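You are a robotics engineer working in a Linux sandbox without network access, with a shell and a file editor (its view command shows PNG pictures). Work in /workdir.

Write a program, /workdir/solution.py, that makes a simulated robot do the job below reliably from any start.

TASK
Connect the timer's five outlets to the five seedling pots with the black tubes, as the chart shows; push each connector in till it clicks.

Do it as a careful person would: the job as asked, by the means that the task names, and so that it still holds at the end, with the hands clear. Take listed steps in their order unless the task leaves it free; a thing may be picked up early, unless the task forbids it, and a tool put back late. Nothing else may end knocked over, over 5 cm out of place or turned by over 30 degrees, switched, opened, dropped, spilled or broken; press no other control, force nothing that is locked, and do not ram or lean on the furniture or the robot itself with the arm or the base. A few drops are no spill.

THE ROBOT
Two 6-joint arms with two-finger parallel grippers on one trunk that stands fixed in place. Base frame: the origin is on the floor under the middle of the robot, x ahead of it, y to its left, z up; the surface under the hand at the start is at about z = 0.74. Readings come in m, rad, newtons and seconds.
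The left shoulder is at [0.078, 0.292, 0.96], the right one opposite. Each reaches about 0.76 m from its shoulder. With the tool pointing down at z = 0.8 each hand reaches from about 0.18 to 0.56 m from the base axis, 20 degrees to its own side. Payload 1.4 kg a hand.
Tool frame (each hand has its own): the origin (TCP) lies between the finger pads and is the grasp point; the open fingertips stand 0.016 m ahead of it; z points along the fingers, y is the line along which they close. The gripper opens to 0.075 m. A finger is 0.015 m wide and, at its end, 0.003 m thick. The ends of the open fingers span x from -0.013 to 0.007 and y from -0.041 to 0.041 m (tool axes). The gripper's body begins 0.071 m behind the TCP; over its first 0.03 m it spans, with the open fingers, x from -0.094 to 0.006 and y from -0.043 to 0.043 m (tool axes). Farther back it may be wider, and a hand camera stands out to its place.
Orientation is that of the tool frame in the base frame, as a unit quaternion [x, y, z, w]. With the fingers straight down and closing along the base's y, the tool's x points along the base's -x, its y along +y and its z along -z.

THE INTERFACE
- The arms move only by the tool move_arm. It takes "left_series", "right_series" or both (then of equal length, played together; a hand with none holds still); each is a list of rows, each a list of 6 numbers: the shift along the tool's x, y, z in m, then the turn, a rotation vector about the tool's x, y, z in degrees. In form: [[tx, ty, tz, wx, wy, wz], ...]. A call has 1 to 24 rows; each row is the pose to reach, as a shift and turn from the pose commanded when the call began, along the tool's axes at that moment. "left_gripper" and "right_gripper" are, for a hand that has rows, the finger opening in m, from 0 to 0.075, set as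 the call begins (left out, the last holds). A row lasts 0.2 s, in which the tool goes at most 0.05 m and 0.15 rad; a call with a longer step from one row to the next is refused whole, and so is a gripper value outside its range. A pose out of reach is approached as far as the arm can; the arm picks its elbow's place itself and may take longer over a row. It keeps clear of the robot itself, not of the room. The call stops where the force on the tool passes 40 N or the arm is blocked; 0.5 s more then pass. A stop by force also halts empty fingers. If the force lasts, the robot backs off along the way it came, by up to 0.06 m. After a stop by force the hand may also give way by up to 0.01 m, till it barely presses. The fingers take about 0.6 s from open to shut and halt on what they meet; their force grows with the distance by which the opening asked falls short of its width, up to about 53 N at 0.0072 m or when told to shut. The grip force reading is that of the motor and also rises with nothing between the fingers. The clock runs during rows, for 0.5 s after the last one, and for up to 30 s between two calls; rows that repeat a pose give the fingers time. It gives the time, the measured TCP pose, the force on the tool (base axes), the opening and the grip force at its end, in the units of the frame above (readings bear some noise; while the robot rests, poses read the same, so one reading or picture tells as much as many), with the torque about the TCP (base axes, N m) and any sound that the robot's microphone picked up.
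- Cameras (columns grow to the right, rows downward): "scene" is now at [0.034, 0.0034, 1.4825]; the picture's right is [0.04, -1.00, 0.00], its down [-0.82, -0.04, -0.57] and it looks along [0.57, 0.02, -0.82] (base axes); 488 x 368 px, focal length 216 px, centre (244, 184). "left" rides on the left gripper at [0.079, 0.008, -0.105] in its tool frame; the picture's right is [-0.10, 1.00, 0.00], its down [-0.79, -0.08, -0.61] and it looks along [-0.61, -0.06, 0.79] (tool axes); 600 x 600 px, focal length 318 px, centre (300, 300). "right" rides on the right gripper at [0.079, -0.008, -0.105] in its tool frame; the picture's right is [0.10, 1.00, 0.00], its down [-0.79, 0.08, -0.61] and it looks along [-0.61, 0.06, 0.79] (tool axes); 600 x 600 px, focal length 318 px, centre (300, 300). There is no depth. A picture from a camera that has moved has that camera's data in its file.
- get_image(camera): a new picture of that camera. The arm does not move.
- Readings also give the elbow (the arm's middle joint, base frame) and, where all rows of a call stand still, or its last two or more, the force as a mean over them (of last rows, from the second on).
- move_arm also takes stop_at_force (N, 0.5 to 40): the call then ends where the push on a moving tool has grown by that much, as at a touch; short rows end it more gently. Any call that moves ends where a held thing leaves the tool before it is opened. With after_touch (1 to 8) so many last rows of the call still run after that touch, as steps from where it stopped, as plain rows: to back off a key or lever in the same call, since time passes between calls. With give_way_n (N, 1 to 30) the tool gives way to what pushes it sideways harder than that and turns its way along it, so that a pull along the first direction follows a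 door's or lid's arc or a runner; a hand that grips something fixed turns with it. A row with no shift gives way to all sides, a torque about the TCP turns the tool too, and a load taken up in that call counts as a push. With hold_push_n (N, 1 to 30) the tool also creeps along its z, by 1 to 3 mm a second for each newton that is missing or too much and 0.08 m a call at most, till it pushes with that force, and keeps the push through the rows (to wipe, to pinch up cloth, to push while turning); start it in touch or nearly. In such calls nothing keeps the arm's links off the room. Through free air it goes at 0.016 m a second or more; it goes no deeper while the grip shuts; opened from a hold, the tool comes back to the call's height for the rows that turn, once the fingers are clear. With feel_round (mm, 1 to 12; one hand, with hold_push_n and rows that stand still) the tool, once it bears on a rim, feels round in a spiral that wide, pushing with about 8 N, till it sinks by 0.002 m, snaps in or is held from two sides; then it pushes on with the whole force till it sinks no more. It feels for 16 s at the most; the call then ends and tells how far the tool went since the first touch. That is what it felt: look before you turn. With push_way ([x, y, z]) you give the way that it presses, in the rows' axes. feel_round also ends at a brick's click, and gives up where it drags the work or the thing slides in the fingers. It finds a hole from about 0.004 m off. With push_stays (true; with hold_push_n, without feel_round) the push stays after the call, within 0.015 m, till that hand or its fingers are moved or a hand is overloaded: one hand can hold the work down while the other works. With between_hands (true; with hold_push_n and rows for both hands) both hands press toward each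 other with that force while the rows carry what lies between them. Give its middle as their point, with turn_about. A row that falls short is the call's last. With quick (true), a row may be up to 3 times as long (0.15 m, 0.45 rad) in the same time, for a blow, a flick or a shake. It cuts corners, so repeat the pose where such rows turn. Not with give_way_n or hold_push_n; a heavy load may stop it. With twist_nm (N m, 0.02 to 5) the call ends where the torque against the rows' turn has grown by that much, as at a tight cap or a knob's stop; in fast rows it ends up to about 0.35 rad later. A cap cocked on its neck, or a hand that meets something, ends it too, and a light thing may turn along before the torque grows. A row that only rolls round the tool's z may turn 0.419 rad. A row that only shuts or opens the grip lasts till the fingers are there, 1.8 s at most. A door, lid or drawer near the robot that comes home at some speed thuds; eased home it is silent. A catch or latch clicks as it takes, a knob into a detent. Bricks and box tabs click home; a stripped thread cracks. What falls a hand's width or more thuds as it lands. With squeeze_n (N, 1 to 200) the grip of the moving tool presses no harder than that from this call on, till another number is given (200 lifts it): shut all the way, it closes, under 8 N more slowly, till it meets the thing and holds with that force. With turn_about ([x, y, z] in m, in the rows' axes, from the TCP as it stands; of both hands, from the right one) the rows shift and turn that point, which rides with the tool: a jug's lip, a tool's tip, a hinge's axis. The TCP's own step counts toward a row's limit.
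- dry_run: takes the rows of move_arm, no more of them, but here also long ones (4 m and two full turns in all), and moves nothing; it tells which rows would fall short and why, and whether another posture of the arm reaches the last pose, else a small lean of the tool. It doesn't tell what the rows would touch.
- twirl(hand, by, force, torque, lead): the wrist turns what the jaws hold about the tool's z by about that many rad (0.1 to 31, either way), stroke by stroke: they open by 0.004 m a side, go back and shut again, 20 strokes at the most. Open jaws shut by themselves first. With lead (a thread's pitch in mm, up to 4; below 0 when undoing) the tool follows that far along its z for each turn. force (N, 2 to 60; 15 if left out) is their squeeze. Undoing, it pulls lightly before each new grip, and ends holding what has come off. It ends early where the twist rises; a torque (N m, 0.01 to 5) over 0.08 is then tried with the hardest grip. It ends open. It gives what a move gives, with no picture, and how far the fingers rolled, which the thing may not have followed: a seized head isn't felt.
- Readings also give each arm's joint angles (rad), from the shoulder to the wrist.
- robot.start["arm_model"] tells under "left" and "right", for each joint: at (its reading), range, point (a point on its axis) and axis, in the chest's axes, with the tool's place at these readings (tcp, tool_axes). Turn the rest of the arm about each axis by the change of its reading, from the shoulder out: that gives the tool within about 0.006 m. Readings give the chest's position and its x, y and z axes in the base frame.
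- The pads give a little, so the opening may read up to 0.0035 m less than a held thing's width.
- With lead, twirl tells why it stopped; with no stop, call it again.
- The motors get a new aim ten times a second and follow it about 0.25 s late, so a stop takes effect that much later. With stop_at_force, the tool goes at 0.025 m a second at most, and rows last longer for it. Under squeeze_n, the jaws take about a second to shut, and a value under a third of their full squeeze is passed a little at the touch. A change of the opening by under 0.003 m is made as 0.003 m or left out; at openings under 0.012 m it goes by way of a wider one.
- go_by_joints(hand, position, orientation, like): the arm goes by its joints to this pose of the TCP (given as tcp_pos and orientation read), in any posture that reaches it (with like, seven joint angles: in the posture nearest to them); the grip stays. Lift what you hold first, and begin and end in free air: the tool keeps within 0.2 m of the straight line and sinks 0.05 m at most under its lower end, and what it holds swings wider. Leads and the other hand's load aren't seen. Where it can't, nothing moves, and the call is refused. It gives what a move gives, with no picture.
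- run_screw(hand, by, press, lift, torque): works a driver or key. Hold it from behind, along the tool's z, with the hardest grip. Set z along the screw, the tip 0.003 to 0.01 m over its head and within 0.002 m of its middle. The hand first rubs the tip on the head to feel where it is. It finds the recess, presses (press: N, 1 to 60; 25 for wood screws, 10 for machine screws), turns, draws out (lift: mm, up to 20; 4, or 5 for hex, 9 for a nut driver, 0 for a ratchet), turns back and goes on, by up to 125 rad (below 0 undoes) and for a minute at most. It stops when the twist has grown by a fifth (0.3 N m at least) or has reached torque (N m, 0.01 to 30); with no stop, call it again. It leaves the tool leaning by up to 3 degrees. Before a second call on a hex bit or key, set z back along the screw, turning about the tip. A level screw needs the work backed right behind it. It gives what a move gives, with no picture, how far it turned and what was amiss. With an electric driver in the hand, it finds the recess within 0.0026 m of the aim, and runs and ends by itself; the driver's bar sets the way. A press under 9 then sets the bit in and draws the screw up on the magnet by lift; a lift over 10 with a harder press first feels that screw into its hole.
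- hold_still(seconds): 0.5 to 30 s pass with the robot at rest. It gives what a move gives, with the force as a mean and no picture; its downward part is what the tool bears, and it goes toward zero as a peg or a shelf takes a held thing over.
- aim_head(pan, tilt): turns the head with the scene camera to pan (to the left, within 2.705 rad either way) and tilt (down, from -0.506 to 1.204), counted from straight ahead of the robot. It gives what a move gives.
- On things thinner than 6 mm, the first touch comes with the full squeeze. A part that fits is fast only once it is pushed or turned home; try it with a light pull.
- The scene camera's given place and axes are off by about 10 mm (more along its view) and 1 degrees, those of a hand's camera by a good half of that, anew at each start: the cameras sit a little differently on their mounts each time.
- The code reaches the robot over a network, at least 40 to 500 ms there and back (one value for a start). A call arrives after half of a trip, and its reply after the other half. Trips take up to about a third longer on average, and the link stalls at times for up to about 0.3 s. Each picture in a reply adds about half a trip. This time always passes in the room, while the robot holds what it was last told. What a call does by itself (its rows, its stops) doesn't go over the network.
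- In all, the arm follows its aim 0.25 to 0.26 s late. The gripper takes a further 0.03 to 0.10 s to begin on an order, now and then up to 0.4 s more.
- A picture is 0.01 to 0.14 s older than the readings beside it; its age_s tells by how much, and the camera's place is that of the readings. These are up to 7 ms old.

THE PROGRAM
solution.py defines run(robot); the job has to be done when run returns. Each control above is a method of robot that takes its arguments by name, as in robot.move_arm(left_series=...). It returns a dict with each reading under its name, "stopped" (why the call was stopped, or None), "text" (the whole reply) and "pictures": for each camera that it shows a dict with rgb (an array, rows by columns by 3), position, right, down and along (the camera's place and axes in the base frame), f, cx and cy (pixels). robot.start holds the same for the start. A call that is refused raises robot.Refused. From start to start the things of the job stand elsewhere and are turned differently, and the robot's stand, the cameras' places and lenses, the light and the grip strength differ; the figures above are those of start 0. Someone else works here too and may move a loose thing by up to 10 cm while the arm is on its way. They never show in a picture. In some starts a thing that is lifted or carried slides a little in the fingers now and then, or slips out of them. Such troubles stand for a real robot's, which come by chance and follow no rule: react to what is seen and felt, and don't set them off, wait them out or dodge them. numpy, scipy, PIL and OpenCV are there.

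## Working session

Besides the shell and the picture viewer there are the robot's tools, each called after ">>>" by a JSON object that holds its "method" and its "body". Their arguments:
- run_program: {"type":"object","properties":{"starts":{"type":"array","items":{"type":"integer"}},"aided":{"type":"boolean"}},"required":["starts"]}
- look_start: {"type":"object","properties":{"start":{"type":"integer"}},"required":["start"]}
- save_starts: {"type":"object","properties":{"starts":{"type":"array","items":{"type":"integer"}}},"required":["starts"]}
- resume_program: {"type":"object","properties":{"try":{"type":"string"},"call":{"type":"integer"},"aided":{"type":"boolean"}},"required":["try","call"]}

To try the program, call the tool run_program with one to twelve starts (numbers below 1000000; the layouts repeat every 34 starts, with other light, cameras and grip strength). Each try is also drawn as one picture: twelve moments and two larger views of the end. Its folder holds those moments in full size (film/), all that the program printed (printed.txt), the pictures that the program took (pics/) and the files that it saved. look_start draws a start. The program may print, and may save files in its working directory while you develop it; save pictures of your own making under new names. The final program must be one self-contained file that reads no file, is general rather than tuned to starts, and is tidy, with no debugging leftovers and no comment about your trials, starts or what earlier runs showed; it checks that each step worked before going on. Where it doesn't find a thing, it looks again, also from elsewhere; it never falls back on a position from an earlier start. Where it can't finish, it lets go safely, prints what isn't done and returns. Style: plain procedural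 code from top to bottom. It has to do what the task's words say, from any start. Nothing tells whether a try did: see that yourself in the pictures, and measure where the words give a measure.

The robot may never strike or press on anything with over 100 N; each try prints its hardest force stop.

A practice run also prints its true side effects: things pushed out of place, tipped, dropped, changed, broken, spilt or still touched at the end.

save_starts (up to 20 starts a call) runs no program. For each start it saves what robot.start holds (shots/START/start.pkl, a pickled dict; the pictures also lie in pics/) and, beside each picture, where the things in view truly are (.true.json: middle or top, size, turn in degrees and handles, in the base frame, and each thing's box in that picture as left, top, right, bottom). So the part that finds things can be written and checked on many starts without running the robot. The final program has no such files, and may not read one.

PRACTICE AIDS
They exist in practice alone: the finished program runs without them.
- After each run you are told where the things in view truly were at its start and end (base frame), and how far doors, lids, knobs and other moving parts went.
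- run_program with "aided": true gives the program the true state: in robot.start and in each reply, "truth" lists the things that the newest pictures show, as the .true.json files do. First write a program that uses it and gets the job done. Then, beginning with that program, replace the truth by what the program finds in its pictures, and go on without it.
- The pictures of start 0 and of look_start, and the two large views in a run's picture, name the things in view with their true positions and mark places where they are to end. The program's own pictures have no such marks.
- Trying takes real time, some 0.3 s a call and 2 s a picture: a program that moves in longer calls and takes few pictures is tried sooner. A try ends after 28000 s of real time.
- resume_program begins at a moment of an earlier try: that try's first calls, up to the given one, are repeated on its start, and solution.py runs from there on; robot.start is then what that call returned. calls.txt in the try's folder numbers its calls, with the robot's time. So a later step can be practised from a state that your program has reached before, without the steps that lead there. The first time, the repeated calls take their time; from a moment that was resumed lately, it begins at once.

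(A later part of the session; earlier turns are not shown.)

```bash
cd /workdir && cat dev/p/80_act.py
```

```text
# ---------------------------------------------------------------- taking hold

def holding(job, side):
    """Whether a hand still has the connector that it took."""
    if side in job.holds and job.reading[side + '_opening'] < 0.009:
        job.loose = SimpleNamespace(centre=hand_pose(job, side)[0], yaw=job.holds.pop(side).lying.yaw)
        note('   LOST', side)  #D
    return side in job.holds


def make_room(job, side, place):
    """Move the other hand outward if it is over the place where this hand is to work."""
    other = OTHER[side]
    position, axes = hand_pose(job, other)
    short = 0.24 - (position[1] - place[1]) * OUTWARD[other]
    if short > 0.02:
        move(job, {other: [(position + short * OUTWARD[other] * LEFT, axes)]})


def still_plugged(job, hole):
    """Whether a connector is seen in a hole. A finger may have hidden it from above, so a hand goes and looks closely."""
    if max(seated(job, view, hole) for view in job.above.values()) > 0.3:
        return True
    side = hand_for(job, hole, HOLES[hole, 1])
    make_room(job, side, on_board(job, HOLES[hole]))
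    view = classify(look_from(job, side, (-0.1, HOLES[hole, 1], 0.89), 0, 30, 1))
    note('   CLOSE', hole, round(float(seated(job, view, hole)), 2))  #D
    return seated(job, view, hole) > 0.3


def survey(job, look):
    """Look down on the table with both hands: which connectors are still plugged in, and which lie free."""
    for _ in range(2):
        if move(job, {side: overhead(job, side, look) for side in SIDES}, WIDE, rest=1):
            break
    job.above = {side: register(job, take_picture(job, side)) for side in SIDES}
    for side, view in job.above.items():
        corner = on_board(job, [-0.02, 0.15 + 0.24 * OUTWARD[side], LYING_Z - job.cal[2]])
        table = rectify(view, view.rgb, corner, -0.004 * FORWARD, -0.004 * LEFT, (60, 75))
        if table.any(2).mean() > 0.3:
            view.arm.gray = np.median(table[table.any(2)], axis=0)
        classify(view)
    note('   seated', {hole: [round(seated(job, view, hole), 2) for view in job.above.values()] for hole in job.plugged})  #D
    for line in job.lines:
        for hole in job.plugged & {line.outlet, line.socket}:
            if not still_plugged(job, hole):
                job.plugged.remove(hole)
                line.patience = 0
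    job.free = merge([c for view in job.above.values() for c in find_connectors(job, view)])
    if LOG: pickle.dump(SimpleNamespace(**{**vars(job), 'robot': None, 'above': {s: SimpleNamespace(**{k: (a.astype(np.float16) if isinstance(a, np.ndarray) and a.size > 1e4 else a) for k, a in vars(v).items() if k not in ('rgb', 'lit', 'weight', 'orange')}) for s, v in job.above.items()}}), open('job%04d.pkl' % job.calls, 'wb'))  #D
    note('SURVEY', len(job.free), 't', job.reading['time_s'], 'plugged', job.plugged, [describe(job, c) for c in job.free])  #D


def pick(job, connector, grasp):
    """Close in on a connector with the hand's camera and shut the fingers on it. Returns it as last seen, or None."""
    side, target = grasp.side, connector
    note('PICK', describe(job, connector), side, grasp.twist, grasp.tilt, grasp.lean, 'call', job.calls)  #D
    make_room(job, side, connector.centre)
    for _ in range(3):
        position, axes = grasp_pose(connector, grasp)
        if collides(job, position, axes, grasp.opening, 0.001):
            return None
        move(job, {side: transit(job, side, position + 0.075 * UP, axes)}, grasp.opening, rest=1)
        sightings = find_connectors(job, register(job, take_picture(job, side)), connector)
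        sightings = [c for c in sightings if min(job.free, key=lambda old: difference(old, c)) is target]
        seen = min(sightings, key=lambda c: difference(c, connector), default=None)
        note('   hover', seen and (describe(job, seen), mm(seen.centre - connector.centre), round(seen.score, 2)), 'call', job.calls)  #D
        if seen is None or difference(seen, connector) > 0.045:
            return None
        settled, connector = difference(seen, connector) < 0.015, seen
        if settled:
            break
    position, axes = grasp_pose(connector, grasp)
    if np.linalg.norm(hand_pose(job, side)[0] - position - 0.075 * UP) > 0.03:
        return None
    if not move(job, {side: [(position + 0.025 * UP, axes)]}, speed=0.02, free=False):
        return None
    for height, speed in ((0.016, 0.025), (0.009, 0.025), (0.003, 0.005), (-0.002, 0.0015)):
        if hand_pose(job, side)[0][2] > position[2] + height + 0.022 or not steer(job, side, position + height * UP, axes, speed):
            return None
        note('   down', mm(hand_pose(job, side)[0] - position), job.reading[side + '_wrist_force'])  #D
    opening = set_grip(job, side, 0.0)
    note('   grip', opening, 'at', mm((hand_pose(job, side)[0] - position) @ connector_axes(connector.yaw)))  #D
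    return connector if opening > 0.009 else None


def inspect(hold, view):
    """Find the held nipple's tip in the tool frame; it is None if the connector does not sit well enough for pushing.

    A tail that stands high was lifted by its tube while the nose lay on the table.
    """
    position, axes = grasp_pose(SimpleNamespace(centre=np.zeros(3), yaw=0.0), PLAIN_GRASP)
    centre = hold.ahead * FORWARD - position
    (aside, above), score = find_root(view, view.tcp + view.tool @ (centre @ axes), view.tool @ axes.T)
    note('   held ahead', mm(hold.ahead), 'aside', mm(aside), 'above', mm(above), 'score', round(score, 2), 'call', view.call)  #D
    rise = min(above, 0.0015 - above)
    sound = score > 0.45 and abs(aside) < 0.0019 and -0.0041 < above < 0.0045 and abs(hold.ahead) < 0.006
    hold.tip, hold.droop = (centre + [NOSE, 0, rise]) @ axes if sound else None, np.degrees((above - rise) / (2 * NOSE))


def let_go(job, side):
    job.holds.pop(side, None)
    set_grip(job, side, min(job.reading[side + '_opening'] + 0.013, 0.026))
    position, axes = hand_pose(job, side)
    away = -0.025 if from_board(job, position)[0] > -0.05 else 0.0
    move(job, {side: [(position + [away, 0, 0.035], axes), (position + [away, 0, 0.07], axes)]}, speed=0.025, free=False)


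def take(job, connector, grasp):
    """Pick a connector up. Its hold has a tip only if it is fit for pushing home. Returns whether it is held."""
    side, lying = grasp.side, pick(job, connector, grasp)
    job.tried.append((connector.centre, grasp))
    if lying is None:
        let_go(job, side)
        return False
    job.free = [c for c in job.free if c is not connector]
    tcp, tool = pose = hand_pose(job, side)
    ahead = (grasp_pose(lying, grasp)[0] - tcp) @ heading(lying.yaw)
    hold = job.holds[side] = SimpleNamespace(lying=lying, pose=pose, ahead=ahead, tip=None)
    move(job, {side: [(tcp + 0.025 * UP, tool)]}, speed=0.02, free=False, rest=1)
    if holding(job, side) and grasp.firm and job.reading[side + '_opening'] < 0.0138:
        inspect(hold, placed(take_picture(job, side), job.cal))
    return holding(job, side)


def lay_down(job, side, taker, pivot, length, longest):
    """Lay the held connector where the taker's hand can get it well, with its tube drawn out from a pivot."""
    here, here_axes = hand_pose(job, side)
    spot, position, axes = choose_spot(job, side, taker, pivot, length, longest)
    note('   lay down at', describe(job, spot))  #D
    make_room(job, side, position)
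    height = max(here[2], 0.83 if np.linalg.norm(position - here) > 0.08 else 0.78)
    clear = min(here[0], job.cal[0] - 0.06)
    route = [(np.r_[here[:2], max(here[2], 0.78)], here_axes), (np.r_[clear, here[1], height], here_axes),
             (np.r_[position[:2], height], axes), (position + 0.014 * UP, axes)]
    if move(job, {side: route}, speed=0.025, free=False):
        steer(job, side, position + 0.001 * UP, axes, 0.005)
    if holding(job, side):
        job.loose = spot
    let_go(job, side)


def lay_aside(job, side):
    """Pull the held end of a loose tube some way on, into the open, and lay it down."""
    taker = nearer_hand(job.holds[side].lying)
    lay_down(job, side, taker, hand_pose(job, side)[0] - 0.5 * OUTWARD[taker] * LEFT, 0.53, 0.75)


def draw_out(job, side):
    """Draw the held tube lengthwise from among the others, and lift it till it hangs. Returns whether it is still held.

    The hand stays low for as long as it can, so that no tube that lies on top is lifted and thrown. It bears away from
    the table's edge, since a tube that is twisted round the held one comes along.
    """
    (here, axes), out = hand_pose(job, side), OUTWARD[side]
    x, along = np.clip(here[0] + 0.02, 0.25, job.cal[0] - 0.1), tool_axes(90 * out, TILT)
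    over_plugs = any(out * (HOLES[hole, 1] - from_board(job, here)[1]) > -0.03 for hole in job.plugged)
    first, height = (np.r_[x, here[1] - 0.01 * out, 0.855], 0.86) if over_plugs else (np.r_[x, here[1] + 0.05 * out, 0.8], 0.81)
    far = np.array([job.cal[0] - 0.04, job.cal[1] + 0.8 * out, height])
    while out * (far - first)[1] > 0.03 and not reaches(job, side, far + 0.02 * out * LEFT, along):
        far = far + 0.02 * (first - far) / np.linalg.norm(first - far)
    route = [(first, axes), (far, along), hanging_pose(job, side, job.cal[:3] + [-0.09, 0.58 * out, 0], 0.04)]
    return move(job, {side: route}, speed=0.03, free=False) and holding(job, side)


def hoist(job, side):
    """Lift the held tube close to the board till it hangs, which fetches its other end back from beyond the open table."""
    (here, axes), out, x = hand_pose(job, side), OUTWARD[side], job.cal[0] - 0.06
    route = [(np.r_[x, here[1] - 0.05 * out, 0.9], axes), hanging_pose(job, side, np.array([x, here[1] - 0.2 * out, 0]), 0.06)]
    note('   HOIST')  #D
    make_room(job, side, route[1][0])
    return move(job, {side: route}, speed=0.02, free=False) and holding(job, side)


def pay_out(job, side, foot, hole):
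    """Set the lower end of the hanging tube down, and bring the held end in an arc about it in front of a hole."""
    (top, top_axes), (goal, goal_axes) = hanging_pose(job, side, foot), waiting_pose(job, side, hole)
    make_room(job, side, min(foot, goal, key=lambda place: OUTWARD[side] * place[1]))
    here, here_axes = hand_pose(job, side)
    lift = 0.08 if np.linalg.norm(top - here) > 0.35 else 0.04
    route = [(here + (lift - 0.04) * UP, here_axes), hanging_pose(job, side, foot, lift)]
    for k in np.linspace(0, 1, 7):
        chord = top + k * (goal - top) - foot
        length = (1 - k) * np.linalg.norm(top - foot) + k * np.linalg.norm(goal - foot) - 0.05 * np.sin(np.pi * k)
        route.append((foot + chord * length / np.linalg.norm(chord), turn(k * turn_vector(goal_axes @ top_axes.T)) @ top_axes))
    return move(job, {side: route}, speed=0.03, free=False) and holding(job, side)


def tethered(job, side, anchor, way):
    """Draw the held connector lightly away from a plugged one: if both belong to one tube, that holds the hand back."""
    hold, tail, yaw = job.holds[side], on_board(job, HOLES[anchor] - 0.03 * FORWARD), 98 * way
    direction = 0.995 * heading(yaw) + 0.1 * UP
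    axes = turn(UP * np.radians(yaw - hold.lying.yaw)) @ hold.pose[1]
    route = [(np.r_[hold.pose[0][:2], 0.82], hold.pose[1])] + [(tail + (TAUT + extra) * direction, axes) for extra in (-0.05, 0.035)]
    move(job, {side: route}, speed=0.02, free=False, rest=1)
    reached = np.linalg.norm(hand_pose(job, side)[0] - tail)
    note('   TETHER', mm(reached), job.reading[side + '_wrist_force'], job.reading[side + '_opening'])  #D
    move(job, {side: [(tail + (TAUT - 0.085) * direction, axes)]}, speed=0.03, free=False)
    return holding(job, side) and abs(reached - TAUT) < 0.018


# ---------------------------------------------------------------- plugging in

def nose_place(job, side, hole):
    """Where the held nipple's tip is, measured from a hole."""
    tcp, tool = hand_pose(job, side)
    return from_board(job, tcp + tool @ job.holds[side].tip) - HOLES[hole]


def nose_pose(job, side, hole, *place):
    """The hand's pose that puts the held nipple's tip at this place, square to the board."""
    axes = tool_axes(np.degrees(job.cal[3]), TILT + job.holds[side].droop)
    return on_board(job, HOLES[hole] + place) - axes @ job.holds[side].tip, axes


def nose_jacobian(job, side):
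    jacobian = kinematics(job.arms[side], joints(job, side))[2]
    jacobian[:3] += np.cross(jacobian[3:].T, hand_pose(job, side)[1] @ job.holds[side].tip).T
    return jacobian


def relax(job, side):
    play(job, {side: [joints(job, side) - job.arms[side].lag.mean(0)]})


def slide(job, side, hole, places, push):
    """Lead the nipple's tip through places while it bears on the board with a push (N)."""
    arm, q, path = job.arms[side], joints(job, side), []
    load = push @ nose_jacobian(job, side)[:3] / STIFFNESS
    for place in places:
        last, q = q, solve(job, side, *nose_pose(job, side, hole, *place), q)[0]
        path.append(q + load - arm.lag.mean(0) + np.tanh((q - last) / 0.002) * (arm.lag[0] - arm.lag[1]) / 2)
    return play(job, {side: path}, speed=0.025)


def seek(job, side, hole, lift):
    """Stroke up and down over the hole with a light push, a little more to the side each time, till the nipple is caught."""
    if not move(job, {side: [nose_pose(job, side, hole, x, 0, lift - SIGHT * x) for x in (-0.022, -0.012)]}, speed=0.02, free=False):
        return False
    if not move(job, {side: [nose_pose(job, side, hole, 0.001, 0, lift)]}, speed=0.005, free=False):
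        return False
    play(job, {side: [job.arms[side].command + LIGHT_PUSH * nose_jacobian(job, side)[0] / STIFFNESS] * 2}, speed=0.015)
    places, drag, sideways = [nose_place(job, side, hole)], 0.75, 0.0
    level = lift - SIGHT * places[0][0]
    way = 1 if places[0][2] < level else -1
    note('   touch', mm(places[0]), 'level', mm(level))  #D
    for aside in SEARCH * OUTWARD[side]:
        if places[-1][0] > min(0.004 + places[0][0], 0.01) + 0.002 or abs(places[-1][2] - level) > 0.009:
            return False
        goal = np.array([places[-1][0], aside, level + 0.0033 * way])
        path = np.linspace(places[-1], goal, 10)
        path[1:-1] += 0.0025 * np.array([[0, np.cos(k * np.pi / 2), np.sin(k * np.pi / 2)] for k in range(8)])
        if not slide(job, side, hole, path, np.array([LIGHT_PUSH, sideways, drag * way])):
            return False
        places.append(nose_place(job, side, hole))
        note('   stroke', mm(goal[1:]), 'drag', round(drag, 1), 'side', round(sideways, 1), '->', mm(places[-1]))  #D
        sunk = max(place[0] for place in places[-2:]) - min(place[0] for place in places) > 0.0022
        if len(places) > 2 and drag > 2.2 and abs(places[-1][2] - places[-2][2]) < (0.0043 if sunk else 0.003):
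            return abs(places[-1][1]) < 0.0055 and abs(places[-1][2] - level) < 0.006
        drag = np.clip(drag + 280 * way * (goal[2] - places[-1][2]), 0, 2.6)
        sideways, way = np.clip(sideways + 120 * (aside - places[-1][1]), -1.2, 1.2), -way
    return False


def one_newton(job, side):
    """How far the joints' command has to lie beyond their place for each newton that the nose pushes into the board."""
    jacobian = nose_jacobian(job, side)
    return np.linalg.solve(jacobian, np.r_[0.0006 * FORWARD, 0, 0, 0]) + jacobian[0] / STIFFNESS


def push(job, side, hole, start, force):
    """Push the held connector in from a start with a force (N), rocking it about its tip. Returns False if the robot stopped."""
    jacobian, newton = nose_jacobian(job, side), one_newton(job, side)
    rest = solve(job, side, *nose_pose(job, side, hole, *start), joints(job, side))[0] - job.arms[side].lag.mean(0)
    rocking = [np.linalg.solve(jacobian, 0.05 * np.array([0, 0, 0, 0, np.cos(a), np.sin(a)])) for a in np.arange(6) * np.pi / 3]
    path = [rest + force * newton + rock for rock in rocking] + [rest + force * newton, rest + 4 * newton]
    done = play(job, {side: path}, speed=0.03)  #D
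    note('   push', force, mm(nose_place(job, side, hole) - start), job.heard, job.reading[side + '_opening'], done)  #D
    return done  #D
    return play(job, {side: path}, speed=0.03)


def push_home(job, side, hole):
    """Push firmly, and harder as long as the connector is on its way in. Returns whether it clicked."""
    start, job.heard = nose_place(job, side, hole), ''
    for force in (FIRM_PUSH, FIRM_PUSH + 3, FIRM_PUSH + 8):
        done = push(job, side, hole, start, force)
        shift = nose_place(job, side, hole) - start
        if 'snap' in job.heard:
            if not done or shift[0] < 0.0065:
                push(job, side, hole, start, FIRM_PUSH)  # it has clicked, but may stand a little short of home
            return True
        if not done or np.linalg.norm(shift[1:]) > 0.005 or not 0.0017 < shift[0] < 0.012:
            break
    return False


def waiting_pose(job, side, hole):
    return nose_pose(job, side, hole, -0.04, -0.032 * OUTWARD[side], 0.85 - job.cal[2] - HOLES[hole, 2])


def carry(job, side, hole):
    """Bring the held connector in front of a hole. The hand goes near the board before it turns, so that the tube's bow sweeps less."""
    (here, here_axes), (place, axes) = hand_pose(job, side), waiting_pose(job, side, hole)
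    make_room(job, side, place)
    route = [(np.r_[min(here[0], place[0]), here[1], max(here[2], 0.85)], here_axes),
             (np.r_[place[0] - 0.01, 0.75 * here[1] + 0.25 * place[1], place[2]], here_axes), (place, axes)]
    return move(job, {side: route}, speed=0.03) and holding(job, side)


def sight_hole(job, side, hole):
    """Look at a hole and at the held connector beside it, from further aside while a finger hides it. Returns whether both are fit."""
    for beside in (0.023, 0.027, 0.031):
        route = [nose_pose(job, side, hole, -0.025, -(beside + extra) * OUTWARD[side], 0.013) for extra in (0.008, 0)]
        if not move(job, {side: route}, speed=0.03, rest=1) or not holding(job, side):
            return False
        view = register(job, take_picture(job, side))
        inspect(job.holds[side], view)
        if job.holds[side].tip is None:
            return False
        if hole in view.holes:
            return True
    return False


def pull_out(job, side, hole):
    """Pull the held connector straight back, harder each time. Returns whether it has come out of the hole and is still held."""
    rest, newton = joints(job, side) - job.arms[side].lag.mean(0), one_newton(job, side)
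    for force in (10, 16, 22, 28):
        play(job, {side: [rest - force * newton] * 2}, speed=0.02)
        note('   pull', force, mm(nose_place(job, side, hole)), job.reading[side + '_opening'])  #D
        if not holding(job, side) or nose_place(job, side, hole)[0] < -0.003:
            return holding(job, side)
    relax(job, side)
    return False


def insert(job, side, hole):
    """Push the held connector into the hole before which it waits, and let go of it. Returns whether it clicked."""
    note('INSERT', side, hole, 't', job.reading['time_s'], 'call', job.calls)  #D
    for lift in (0.0013, 0.0038, -0.0012, 0.0013):
        if not sight_hole(job, side, hole):
            return False
        clicked = seek(job, side, hole, lift) and push_home(job, side, hole)
        relax(job, side)
        if clicked:
            job.plugged.add(hole)
            job.pressed, job.tried = set(), []
            let_go(job, side)
            return True
        if not holding(job, side):
            return False
        move(job, {side: [nose_pose(job, side, hole, -0.022, *nose_place(job, side, hole)[1:])]}, speed=0.01, free=False)
        note('   back', mm(nose_place(job, side, hole)))  #D
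        if not holding(job, side) or (nose_place(job, side, hole)[0] > -0.003 and not pull_out(job, side, hole)):
            return False
    return False


def grip_plugged(job, side, hole):
    """Take hold of a plugged connector. Returns whether it is held."""
    def plugged_pose(drop=0.0):
        connector = SimpleNamespace(centre=on_board(job, HOLES[hole] + [-0.014, 0, -drop]), yaw=np.degrees(job.cal[3]))
        return connector, grasp_pose(connector, PLAIN_GRASP)

    position, axes = plugged_pose()[1]
    make_room(job, side, position)
    move(job, {side: transit(job, side, position + [-0.025, 0, 0.05], axes)}, 0.025, rest=1)
    register(job, take_picture(job, side))
    position, axes = plugged_pose()[1]
    arrived = move(job, {side: [(position + [-0.012, 0, 0.022], axes)]}, speed=0.02, free=False)
    arrived = arrived and all(steer(job, side, position + height * np.array([-0.4, 0, 1]), axes) for height in (0.012, 0.005, 0.001, 0))
    note('   arrived', arrived, mm(hand_pose(job, side)[0] - position))  #D
    if not arrived or set_grip(job, side, 0.0) < 0.009:
        let_go(job, side)
        return False
    note('   grip', job.reading[side + '_opening'], 'at', mm(hand_pose(job, side)[0] - position))  #D
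    lying, pose = plugged_pose(job.cal[2] + HOLES[hole, 2] - LYING_Z)
    ahead, tip = (position - hand_pose(job, side)[0])[0], (on_board(job, HOLES[hole] + 0.009 * FORWARD) - position) @ axes
    job.holds[side] = SimpleNamespace(lying=lying, pose=pose, ahead=ahead, tip=tip, droop=0.0)
    return True


def unplug(job, side, hole):
    """Pull a plugged connector out. Returns whether it is free and held."""
    note('UNPLUG', side, hole, 'call', job.calls)  #D
    if not grip_plugged(job, side, hole):
        return False
    if not pull_out(job, side, hole):
        let_go(job, side)
        return False
    job.plugged.remove(hole)
    return move(job, {side: [nose_pose(job, side, hole, -0.036, 0, 0.02)]}, speed=0.02, free=False) and holding(job, side)
```

```bash
cd /workdir && cat dev/p/90_main.py
```

```text
# ---------------------------------------------------------------- the job

def lay_line(job, side, lines, lift_out=draw_out):
    """Draw the held tube out, lay it afresh on top of the others, and plug the held end into the outlet of one of these lines."""
    line = next((line for line in lines if line.side == side), None)
    outlet, way = (line.outlet, line.way) if line else (2, OUTWARD[side])
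    spot = choose_landing(job, side, outlet, way)
    note('LAND', side, outlet, describe(job, spot), mm(from_board(job, spot.foot)[1]), bool(line))  #D
    if lift_out(job, side) and pay_out(job, side, spot.foot, outlet) and line and insert(job, side, outlet):
        line.expected, line.strangers, line.patience = spot, job.free, 5
    elif holding(job, side):
        lay_down(job, side, 'right' if way > 0 else 'left', spot.centre, 0.58, 0.68)


def start_line(job, lines):
    """Begin one of these lines with a loose tube. Returns whether there was a connector to try."""
    connector, grasp = choose_end(job, lines)
    if connector is not None and take(job, connector, grasp):
        hold = job.holds[grasp.side]
        if hold.tip is not None and grasp.side == nearer_hand(hold.lying):
            lay_line(job, grasp.side, lines, hoist if connector.lone else draw_out)
        else:
            lay_aside(job, grasp.side)
    return connector is not None


def finish_line(job, line):
    """Plug the loose end of a line's tube into its socket. Returns whether there was a connector to try."""
    mate, taker = likeliest_mate(job, line), hand_for(job, line.socket, line.way)
    grasp = mate and (find_grasp(job, mate, [taker], FIRM_GRASPS) or find_grasp(job, mate, SIDES, ANY_GRASPS))
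    line.patience -= 1 if grasp else 2
    if not grasp or not take(job, mate, grasp):
        return bool(grasp)
    side = grasp.side
    if side == taker and job.holds[side].tip is not None:
        if tethered(job, side, line.outlet, line.way):
            line.strangers = job.free
            if carry(job, side, line.socket) and insert(job, side, line.socket):
                return True
        elif holding(job, side):
            lay_aside(job, side)
            line.strangers, line.patience = line.strangers + [job.loose], line.patience - 2
            return True
    if holding(job, side):
        lay_down(job, side, taker, on_board(job, HOLES[line.outlet] - 0.13 * FORWARD), 0.38, 0.41)
    line.expected = job.loose
    return True


def restart_line(job, line):
    """The loose end of a line's tube is lost or can't be used: pull the other end out, and lay the tube afresh."""
    hole = line.outlet if line.outlet in job.plugged else line.socket
    side = hand_for(job, hole, line.way)
    if unplug(job, side, hole):
        lay_line(job, side, [line])
    elif holding(job, side):
        lay_aside(job, side)
    return hole not in job.plugged or line.patience > 0


def press_again(job):
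    """Push the connectors home once more, since a pull on a tube can leave one standing proud. Returns whether all were pushed."""
    for side in SIDES:
        holes = [hole for hole in job.plugged - job.pressed if hand_for(job, hole, HOLES[hole, 1]) == side]
        for hole in sorted(holes, key=lambda hole: -OUTWARD[side] * HOLES[hole, 1]):
            note('PRESS', side, hole, 'call', job.calls)  #D
            if grip_plugged(job, side, hole):
                if push(job, side, hole, nose_place(job, side, hole), FIRM_PUSH) and holding(job, side):
                    job.pressed.add(hole)
                relax(job, side)
                let_go(job, side)
        move(job, {side: parking(job, side)})
    return job.pressed == job.plugged


def plugged_ends(job, line):
    return len(job.plugged & {line.outlet, line.socket})


def connect_all(job):
    """Look, take the next step, and look again, till all lines are seen to be plugged in at both ends."""
    fruitless = 0
    for _ in range(60):
        survey(job, fruitless)
        begun = [line for line in job.lines if plugged_ends(job, line) == 1]
        waiting = [line for line in job.lines if plugged_ends(job, line) == 0]
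        if job.reading['time_s'] > MAXTIME: raise GiveUp('time')  #D
        if begun and begun[0].outlet in FORCE: FORCE.remove(begun[0].outlet); begun[0].patience = 0  #D
        if begun:
            acted = finish_line(job, begun[0]) if begun[0].patience > 0 else restart_line(job, begun[0])
        elif waiting:
            acted = start_line(job, waiting)
        elif job.pressed != job.plugged:
            acted = press_again(job)
        else:
            return
        fruitless = 0 if acted else fruitless + 1
        if fruitless > 4:
            raise GiveUp('no further connector could be found and grasped')
    raise GiveUp('too many attempts have failed')


def run(robot):
    job = new_job(robot)
    try:
        move(job, {side: parking(job, side) for side in SIDES}, WIDE)
        job.cal[:4] = find_board(job)
        views = []
        for side in SIDES:
            views += calibrate_hand(job, side)
            move(job, {side: parking(job, side)})
        job.lines = plan_lines(job, read_chart(job, views))
        note('LINES', [(l.outlet, l.socket, l.side) for l in job.lines], job.cal[:4])  #D
        connect_all(job)
        print('All five outlets are connected as the chart shows.')
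    except (GiveUp, robot.Refused) as reason:
        done = {line.outlet for line in job.lines if plugged_ends(job, line) == 2}
        print('Not finished: %s. Outlets not connected: %s' % (reason, [k + 1 for k in range(5) if k not in done] or 'none'))
        for side in list(job.holds):
            lay_aside(job, side)
    except Exception:  #D
        note(traceback.format_exc()); print(traceback.format_exc()[-600:])  #D
    print('plugged', len(job.plugged), 'time', job.reading['time_s'])  #D
    move(job, {side: parking(job, side) for side in SIDES}, WIDE)
MAXTIME = 2600; FORCE = set()  #D
```

```bash
cd /workdir && for f in dev/p/*.py; do awk -v f=$f 'length>120 && !/#D$/ {print f":"NR": "length": "$0}' $f; done
```

```text
dev/p/10_head.py:59: 137:     (-0.1, 0.05, -0.057), (-0.05, 0.05, -0.065), (0.006, 0.05, -0.071), (-0.1, 0.05, -0.11), (0.03, 0.04, -0.17), (0.1, 0.025, -0.112))])
dev/p/10_head.py:64: 135: FIRM_GRASPS = sorted((abs(twist) / 30 + abs(lean) / 10, twist, TILT, lean) for twist in (0, -15, 15, -30, 30) for lean in (0, -10, 10))
dev/p/10_head.py:66: 135:                     for twist in (0, -20, 20, -40, 40) for flip in (0, 180) for tilt in (TILT, 12.0) for lean in (0, -14, 14, -28, 28))
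dev/p/10_head.py:70: 137: SEARCH = 0.001 * np.array([0.7, 0.7, 0.7, 2.3, 3.4, 2.0, 0.0, -1.4, -2.8, -2.0, -0.3, 1.2])  # how far beside the hole the nipple strokes
dev/p/20_arm.py:88: 124:                                        *map(float, np.degrees(turn_vector(frame.T @ tool)))] for _, tcp, tool in series[1:]]
dev/p/20_arm.py:115: 132:             between = turn(k * swing) @ axes if last is None else calibrated(job.arms[side], job.cal, first + k * (last - first))[1]
dev/p/20_arm.py:123: 122:     """Commands that bring the joints to these readings in spite of sag and friction, and the way each joint last goes."""
dev/p/30_cal.py:17: 122:         rgb=np.asarray(picture['rgb'], np.float32), f=picture['f'], centre=np.array([picture['cx'], picture['cy']]) - 0.5,
dev/p/30_cal.py:68: 127:     face = cv2.GaussianBlur(rectify(view, view.rgb[..., 0] + view.rgb[..., 2], origin, down, across, (640, 1840)), (0, 0), 1.2)
dev/p/30_cal.py:79: 121:             weight = np.clip(0.8 * ring[row, column] + 0.2 * core[row, column] - patch, 0, None) * (radius < 10.5) + 1e-9
dev/p/30_cal.py:123: 127:     candidates = [h for h in range(len(HOLES)) if h not in job.plugged and np.abs(expected[2 * h:2 * h + 2] - 300).max() < 380]
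dev/p/40_see.py:4: 124:     """Adds for each pixel how orange it is, how lit for its surround, and its weight: a dark one may be a tube in front."""
dev/p/40_see.py:24: 123:         points = np.array([[station, radius * np.cos(a), radius * np.sin(a)] for station, radius in rings for a in angles])
dev/p/40_see.py:54: 139:         centre=centre, axes=axes, yaw=wrap(yaw + 23 * best[2]), pixels=pixels[distance < 1.5], distance=view.f / scale, side=view.arm.side,
dev/p/40_see.py:68: 124:     score = (outer - inner) / (np.abs(outer) + np.abs(inner) + 0.1) - 0.025 * np.maximum(np.abs(np.arange(41) - 20) - 10, 0)
dev/p/40_see.py:85: 124:     return max(sample(view, view.orange, spot, np.linspace(-0.008, 0.008, 5) + along, np.linspace(-0.003, 0.003, 3) + aside)
dev/p/40_see.py:99: 130:     peaks = sorted(np.argwhere((best > least) & (best == cv2.dilate(best, np.ones((9, 9))))), key=lambda peak: -best[tuple(peak)])
dev/p/40_see.py:106: 137:     origin, shape, least = (job.cal[:2] + [0.15, 0.62], (340, 860), 0.35) if near is None else (near.centre[:2] + 0.075, (100, 100), 0.2)
dev/p/40_see.py:114: 125:             x, y, _ = from_board(job, centre + np.outer([0, 0.06], (view.position - centre) / (view.position - centre)[2])).T
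dev/p/40_see.py:118: 133:             fits = [fit_connector(view, centre + shift * heading(way), way) for way in (yaw, yaw + 180) for shift in (-0.002, 0.008)]
dev/p/40_see.py:119: 124:             fit = max(fits, key=lambda f: f.score - f.spill - 0.2 * sample(view, view.lit, f, [-0.022, -0.025, -0.028], [0])
dev/p/40_see.py:122: 143:                 beside = [sample(view, view.lit, fit, np.linspace(-0.014, 0.004, 7), [offset]) for offset in (-0.016, -0.012, 0, 0.012, 0.016)]
dev/p/50_chart.py:22: 121:     """Pictures of the words in the chart's five rows, cut to their ink; none if the view doesn't show the chart well."""
dev/p/50_chart.py:37: 131:         rows, columns = (slice(low[letters].min() - 1, (low + size)[letters].max() + 1) for low, size in ((y, height), (x, width)))
dev/p/50_chart.py:46: 124:     return np.vstack([rectify(view, view.rgb[..., 1], corner, -step * LABEL_UP, -step * LEFT, (50, 140)) for view in views])
dev/p/50_chart.py:51: 134:     sizes = [(width, round(width * stretch * word.shape[0] / word.shape[1])) for width in range(60, 122, 2) for stretch in (0.9, 1.1)]
dev/p/50_chart.py:52: 140:     return max(cv2.matchTemplate(strip, cv2.resize(word, size, interpolation=cv2.INTER_AREA), cv2.TM_CCOEFF_NORMED).max() for size in sizes)
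dev/p/50_chart.py:56: 125:     """The socket for each outlet, by matching the words in a view of the chart with the labels; None if that is in doubt."""
dev/p/60_setup.py:11: 127:     """Look at the board from several sides, and begin afresh from other places if the views don't agree. Returns the views."""
dev/p/70_plan.py:5: 134:     fingers = [[x, side * (opening / 2 + thickness), z] for z, front, thickness in FINGER for x in (0.006, front) for side in (-1, 1)]
dev/p/70_plan.py:11: 137:     return np.any(z < top) or np.any(z[len(fingers):] < 0.012 - OUTLET_HEIGHT) or np.any(np.all(np.abs(points) < STAND + margin, axis=1))
dev/p/70_plan.py:58: 129:     """The hand that plugs a hole: the one on this side (1 for left, -1 for right), unless it would have to stretch its elbow."""
dev/p/70_plan.py:70: 121:         lines.append(SimpleNamespace(outlet=outlet, socket=socket, way=way, side=hand_for(job, outlet, way), patience=0))
dev/p/70_plan.py:90: 127:     rows, columns = linear_sum_assignment(np.reshape([misfit(a, b) for a in lefts for b in rights], (len(lefts), len(rights))))
dev/p/70_plan.py:99: 122:     Those come first that would be hard to get at later: near the board or near the table's edge. Each hand's last tube is
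dev/p/70_plan.py:100: 124:     to end outside the plugged ones. A tube that may hang over the edge comes before all: it would slide off when disturbed.
dev/p/70_plan.py:132: 127:     """Where the lower end of the hanging tube will lie once the upper one is in an outlet, and its foot, where it is set down.
dev/p/70_plan.py:134: 125:     The foot and its way inward keep clear of anything dark, such as a gap in the table, into which the connector would sink.
dev/p/70_plan.py:140: 122:         spot.cost += sum(0.7 * new_spot(job, spot.foot + aside * way * LEFT, 0).cost for aside in (-0.065, -0.025, 0.025))
dev/p/70_plan.py:141: 121:         spot.cost += 8 * abs(x + 0.13) - 15 * reach + 60 * solve(job, side, *hanging_pose(job, side, spot.foot, 0.03))[1]
dev/p/70_plan.py:158: 132:             spots[-1].cost += max(10 * (length - reach), 3 * (reach - length)) + 0.02 * abs(wrap(yaw - bearing)) + 3 * abs(x + 0.12)
dev/p/70_plan.py:171: 123:     """The free connector that lies near where a line's loose end is expected and was not there before, if there is one."""
dev/p/80_act.py:21: 122:     """Whether a connector is seen in a hole. A finger may have hidden it from above, so a hand goes and looks closely."""
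dev/p/80_act.py:79: 130:         if hand_pose(job, side)[0][2] > position[2] + height + 0.022 or not steer(job, side, position + height * UP, axes, speed):
dev/p/80_act.py:106: 121:     move(job, {side: [(position + [away, 0, 0.035], axes), (position + [away, 0, 0.07], axes)]}, speed=0.025, free=False)
dev/p/80_act.py:158: 128:     first, height = (np.r_[x, here[1] - 0.01 * out, 0.855], 0.86) if over_plugs else (np.r_[x, here[1] + 0.05 * out, 0.8], 0.81)
dev/p/80_act.py:167: 123:     """Lift the held tube close to the board till it hangs, which fetches its other end back from beyond the open table."""
dev/p/80_act.py:169: 127:     route = [(np.r_[x, here[1] - 0.05 * out, 0.9], axes), hanging_pose(job, side, np.array([x, here[1] - 0.2 * out, 0]), 0.06)]
dev/p/80_act.py:185: 127:         route.append((foot + chord * length / np.linalg.norm(chord), turn(k * turn_vector(goal_axes @ top_axes.T)) @ top_axes))
dev/p/80_act.py:194: 133:     route = [(np.r_[hold.pose[0][:2], 0.82], hold.pose[1])] + [(tail + (TAUT + extra) * direction, axes) for extra in (-0.05, 0.035)]
dev/p/80_act.py:237: 125:     """Stroke up and down over the hole with a light push, a little more to the side each time, till the nipple is caught."""
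dev/p/80_act.py:238: 133:     if not move(job, {side: [nose_pose(job, side, hole, x, 0, lift - SIGHT * x) for x in (-0.022, -0.012)]}, speed=0.02, free=False):
dev/p/80_act.py:272: 129:     """Push the held connector in from a start with a force (N), rocking it about its tip. Returns False if the robot stopped."""
dev/p/80_act.py:275: 128:     rocking = [np.linalg.solve(jacobian, 0.05 * np.array([0, 0, 0, 0, np.cos(a), np.sin(a)])) for a in np.arange(6) * np.pi / 3]
dev/p/80_act.py:303: 136:     """Bring the held connector in front of a hole. The hand goes near the board before it turns, so that the tube's bow sweeps less."""
dev/p/80_act.py:312: 135:     """Look at a hole and at the held connector beside it, from further aside while a finger hides it. Returns whether both are fit."""
dev/p/80_act.py:327: 129:     """Pull the held connector straight back, harder each time. Returns whether it has come out of the hole and is still held."""
dev/p/80_act.py:353: 121:         move(job, {side: [nose_pose(job, side, hole, -0.022, *nose_place(job, side, hole)[1:])]}, speed=0.01, free=False)
dev/p/80_act.py:372: 136:     arrived = arrived and all(steer(job, side, position + height * np.array([-0.4, 0, 1]), axes) for height in (0.012, 0.005, 0.001, 0))
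dev/p/80_act.py:379: 122:     ahead, tip = (position - hand_pose(job, side)[0])[0], (on_board(job, HOLES[hole] + 0.009 * FORWARD) - position) @ axes
dev/p/80_act.py:393: 122:     return move(job, {side: [nose_pose(job, side, hole, -0.036, 0, 0.02)]}, speed=0.02, free=False) and holding(job, side)
dev/p/90_main.py:4: 130:     """Draw the held tube out, lay it afresh on top of the others, and plug the held end into the outlet of one of these lines."""
dev/p/90_main.py:62: 131:     """Push the connectors home once more, since a pull on a tube can leave one standing proud. Returns whether all were pushed."""
dev/p/90_main.py:118: 125:         print('Not finished: %s. Outlets not connected: %s' % (reason, [k + 1 for k in range(5) if k not in done] or 'none'))
```

```bash
cd /workdir && cat dev/ed.py
```

```text
import re
def sub(path, old, new, count=1):
    path='/workdir/dev/p/'+path; s=open(path).read(); assert old in s, (path, old[:60]); open(path,'w').write(s.replace(old,new,count))
def cut(path, name, new):
    path='/workdir/dev/p/'+path; s=open(path).read(); m=re.search(r'^def %s\(.*?(?=^\S)'%name, s+'#', re.S|re.M); assert m,name
    open(path,'w').write(s[:m.start()]+(new.strip('\n')+'\n\n\n' if new else '')+s[m.end():])
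```

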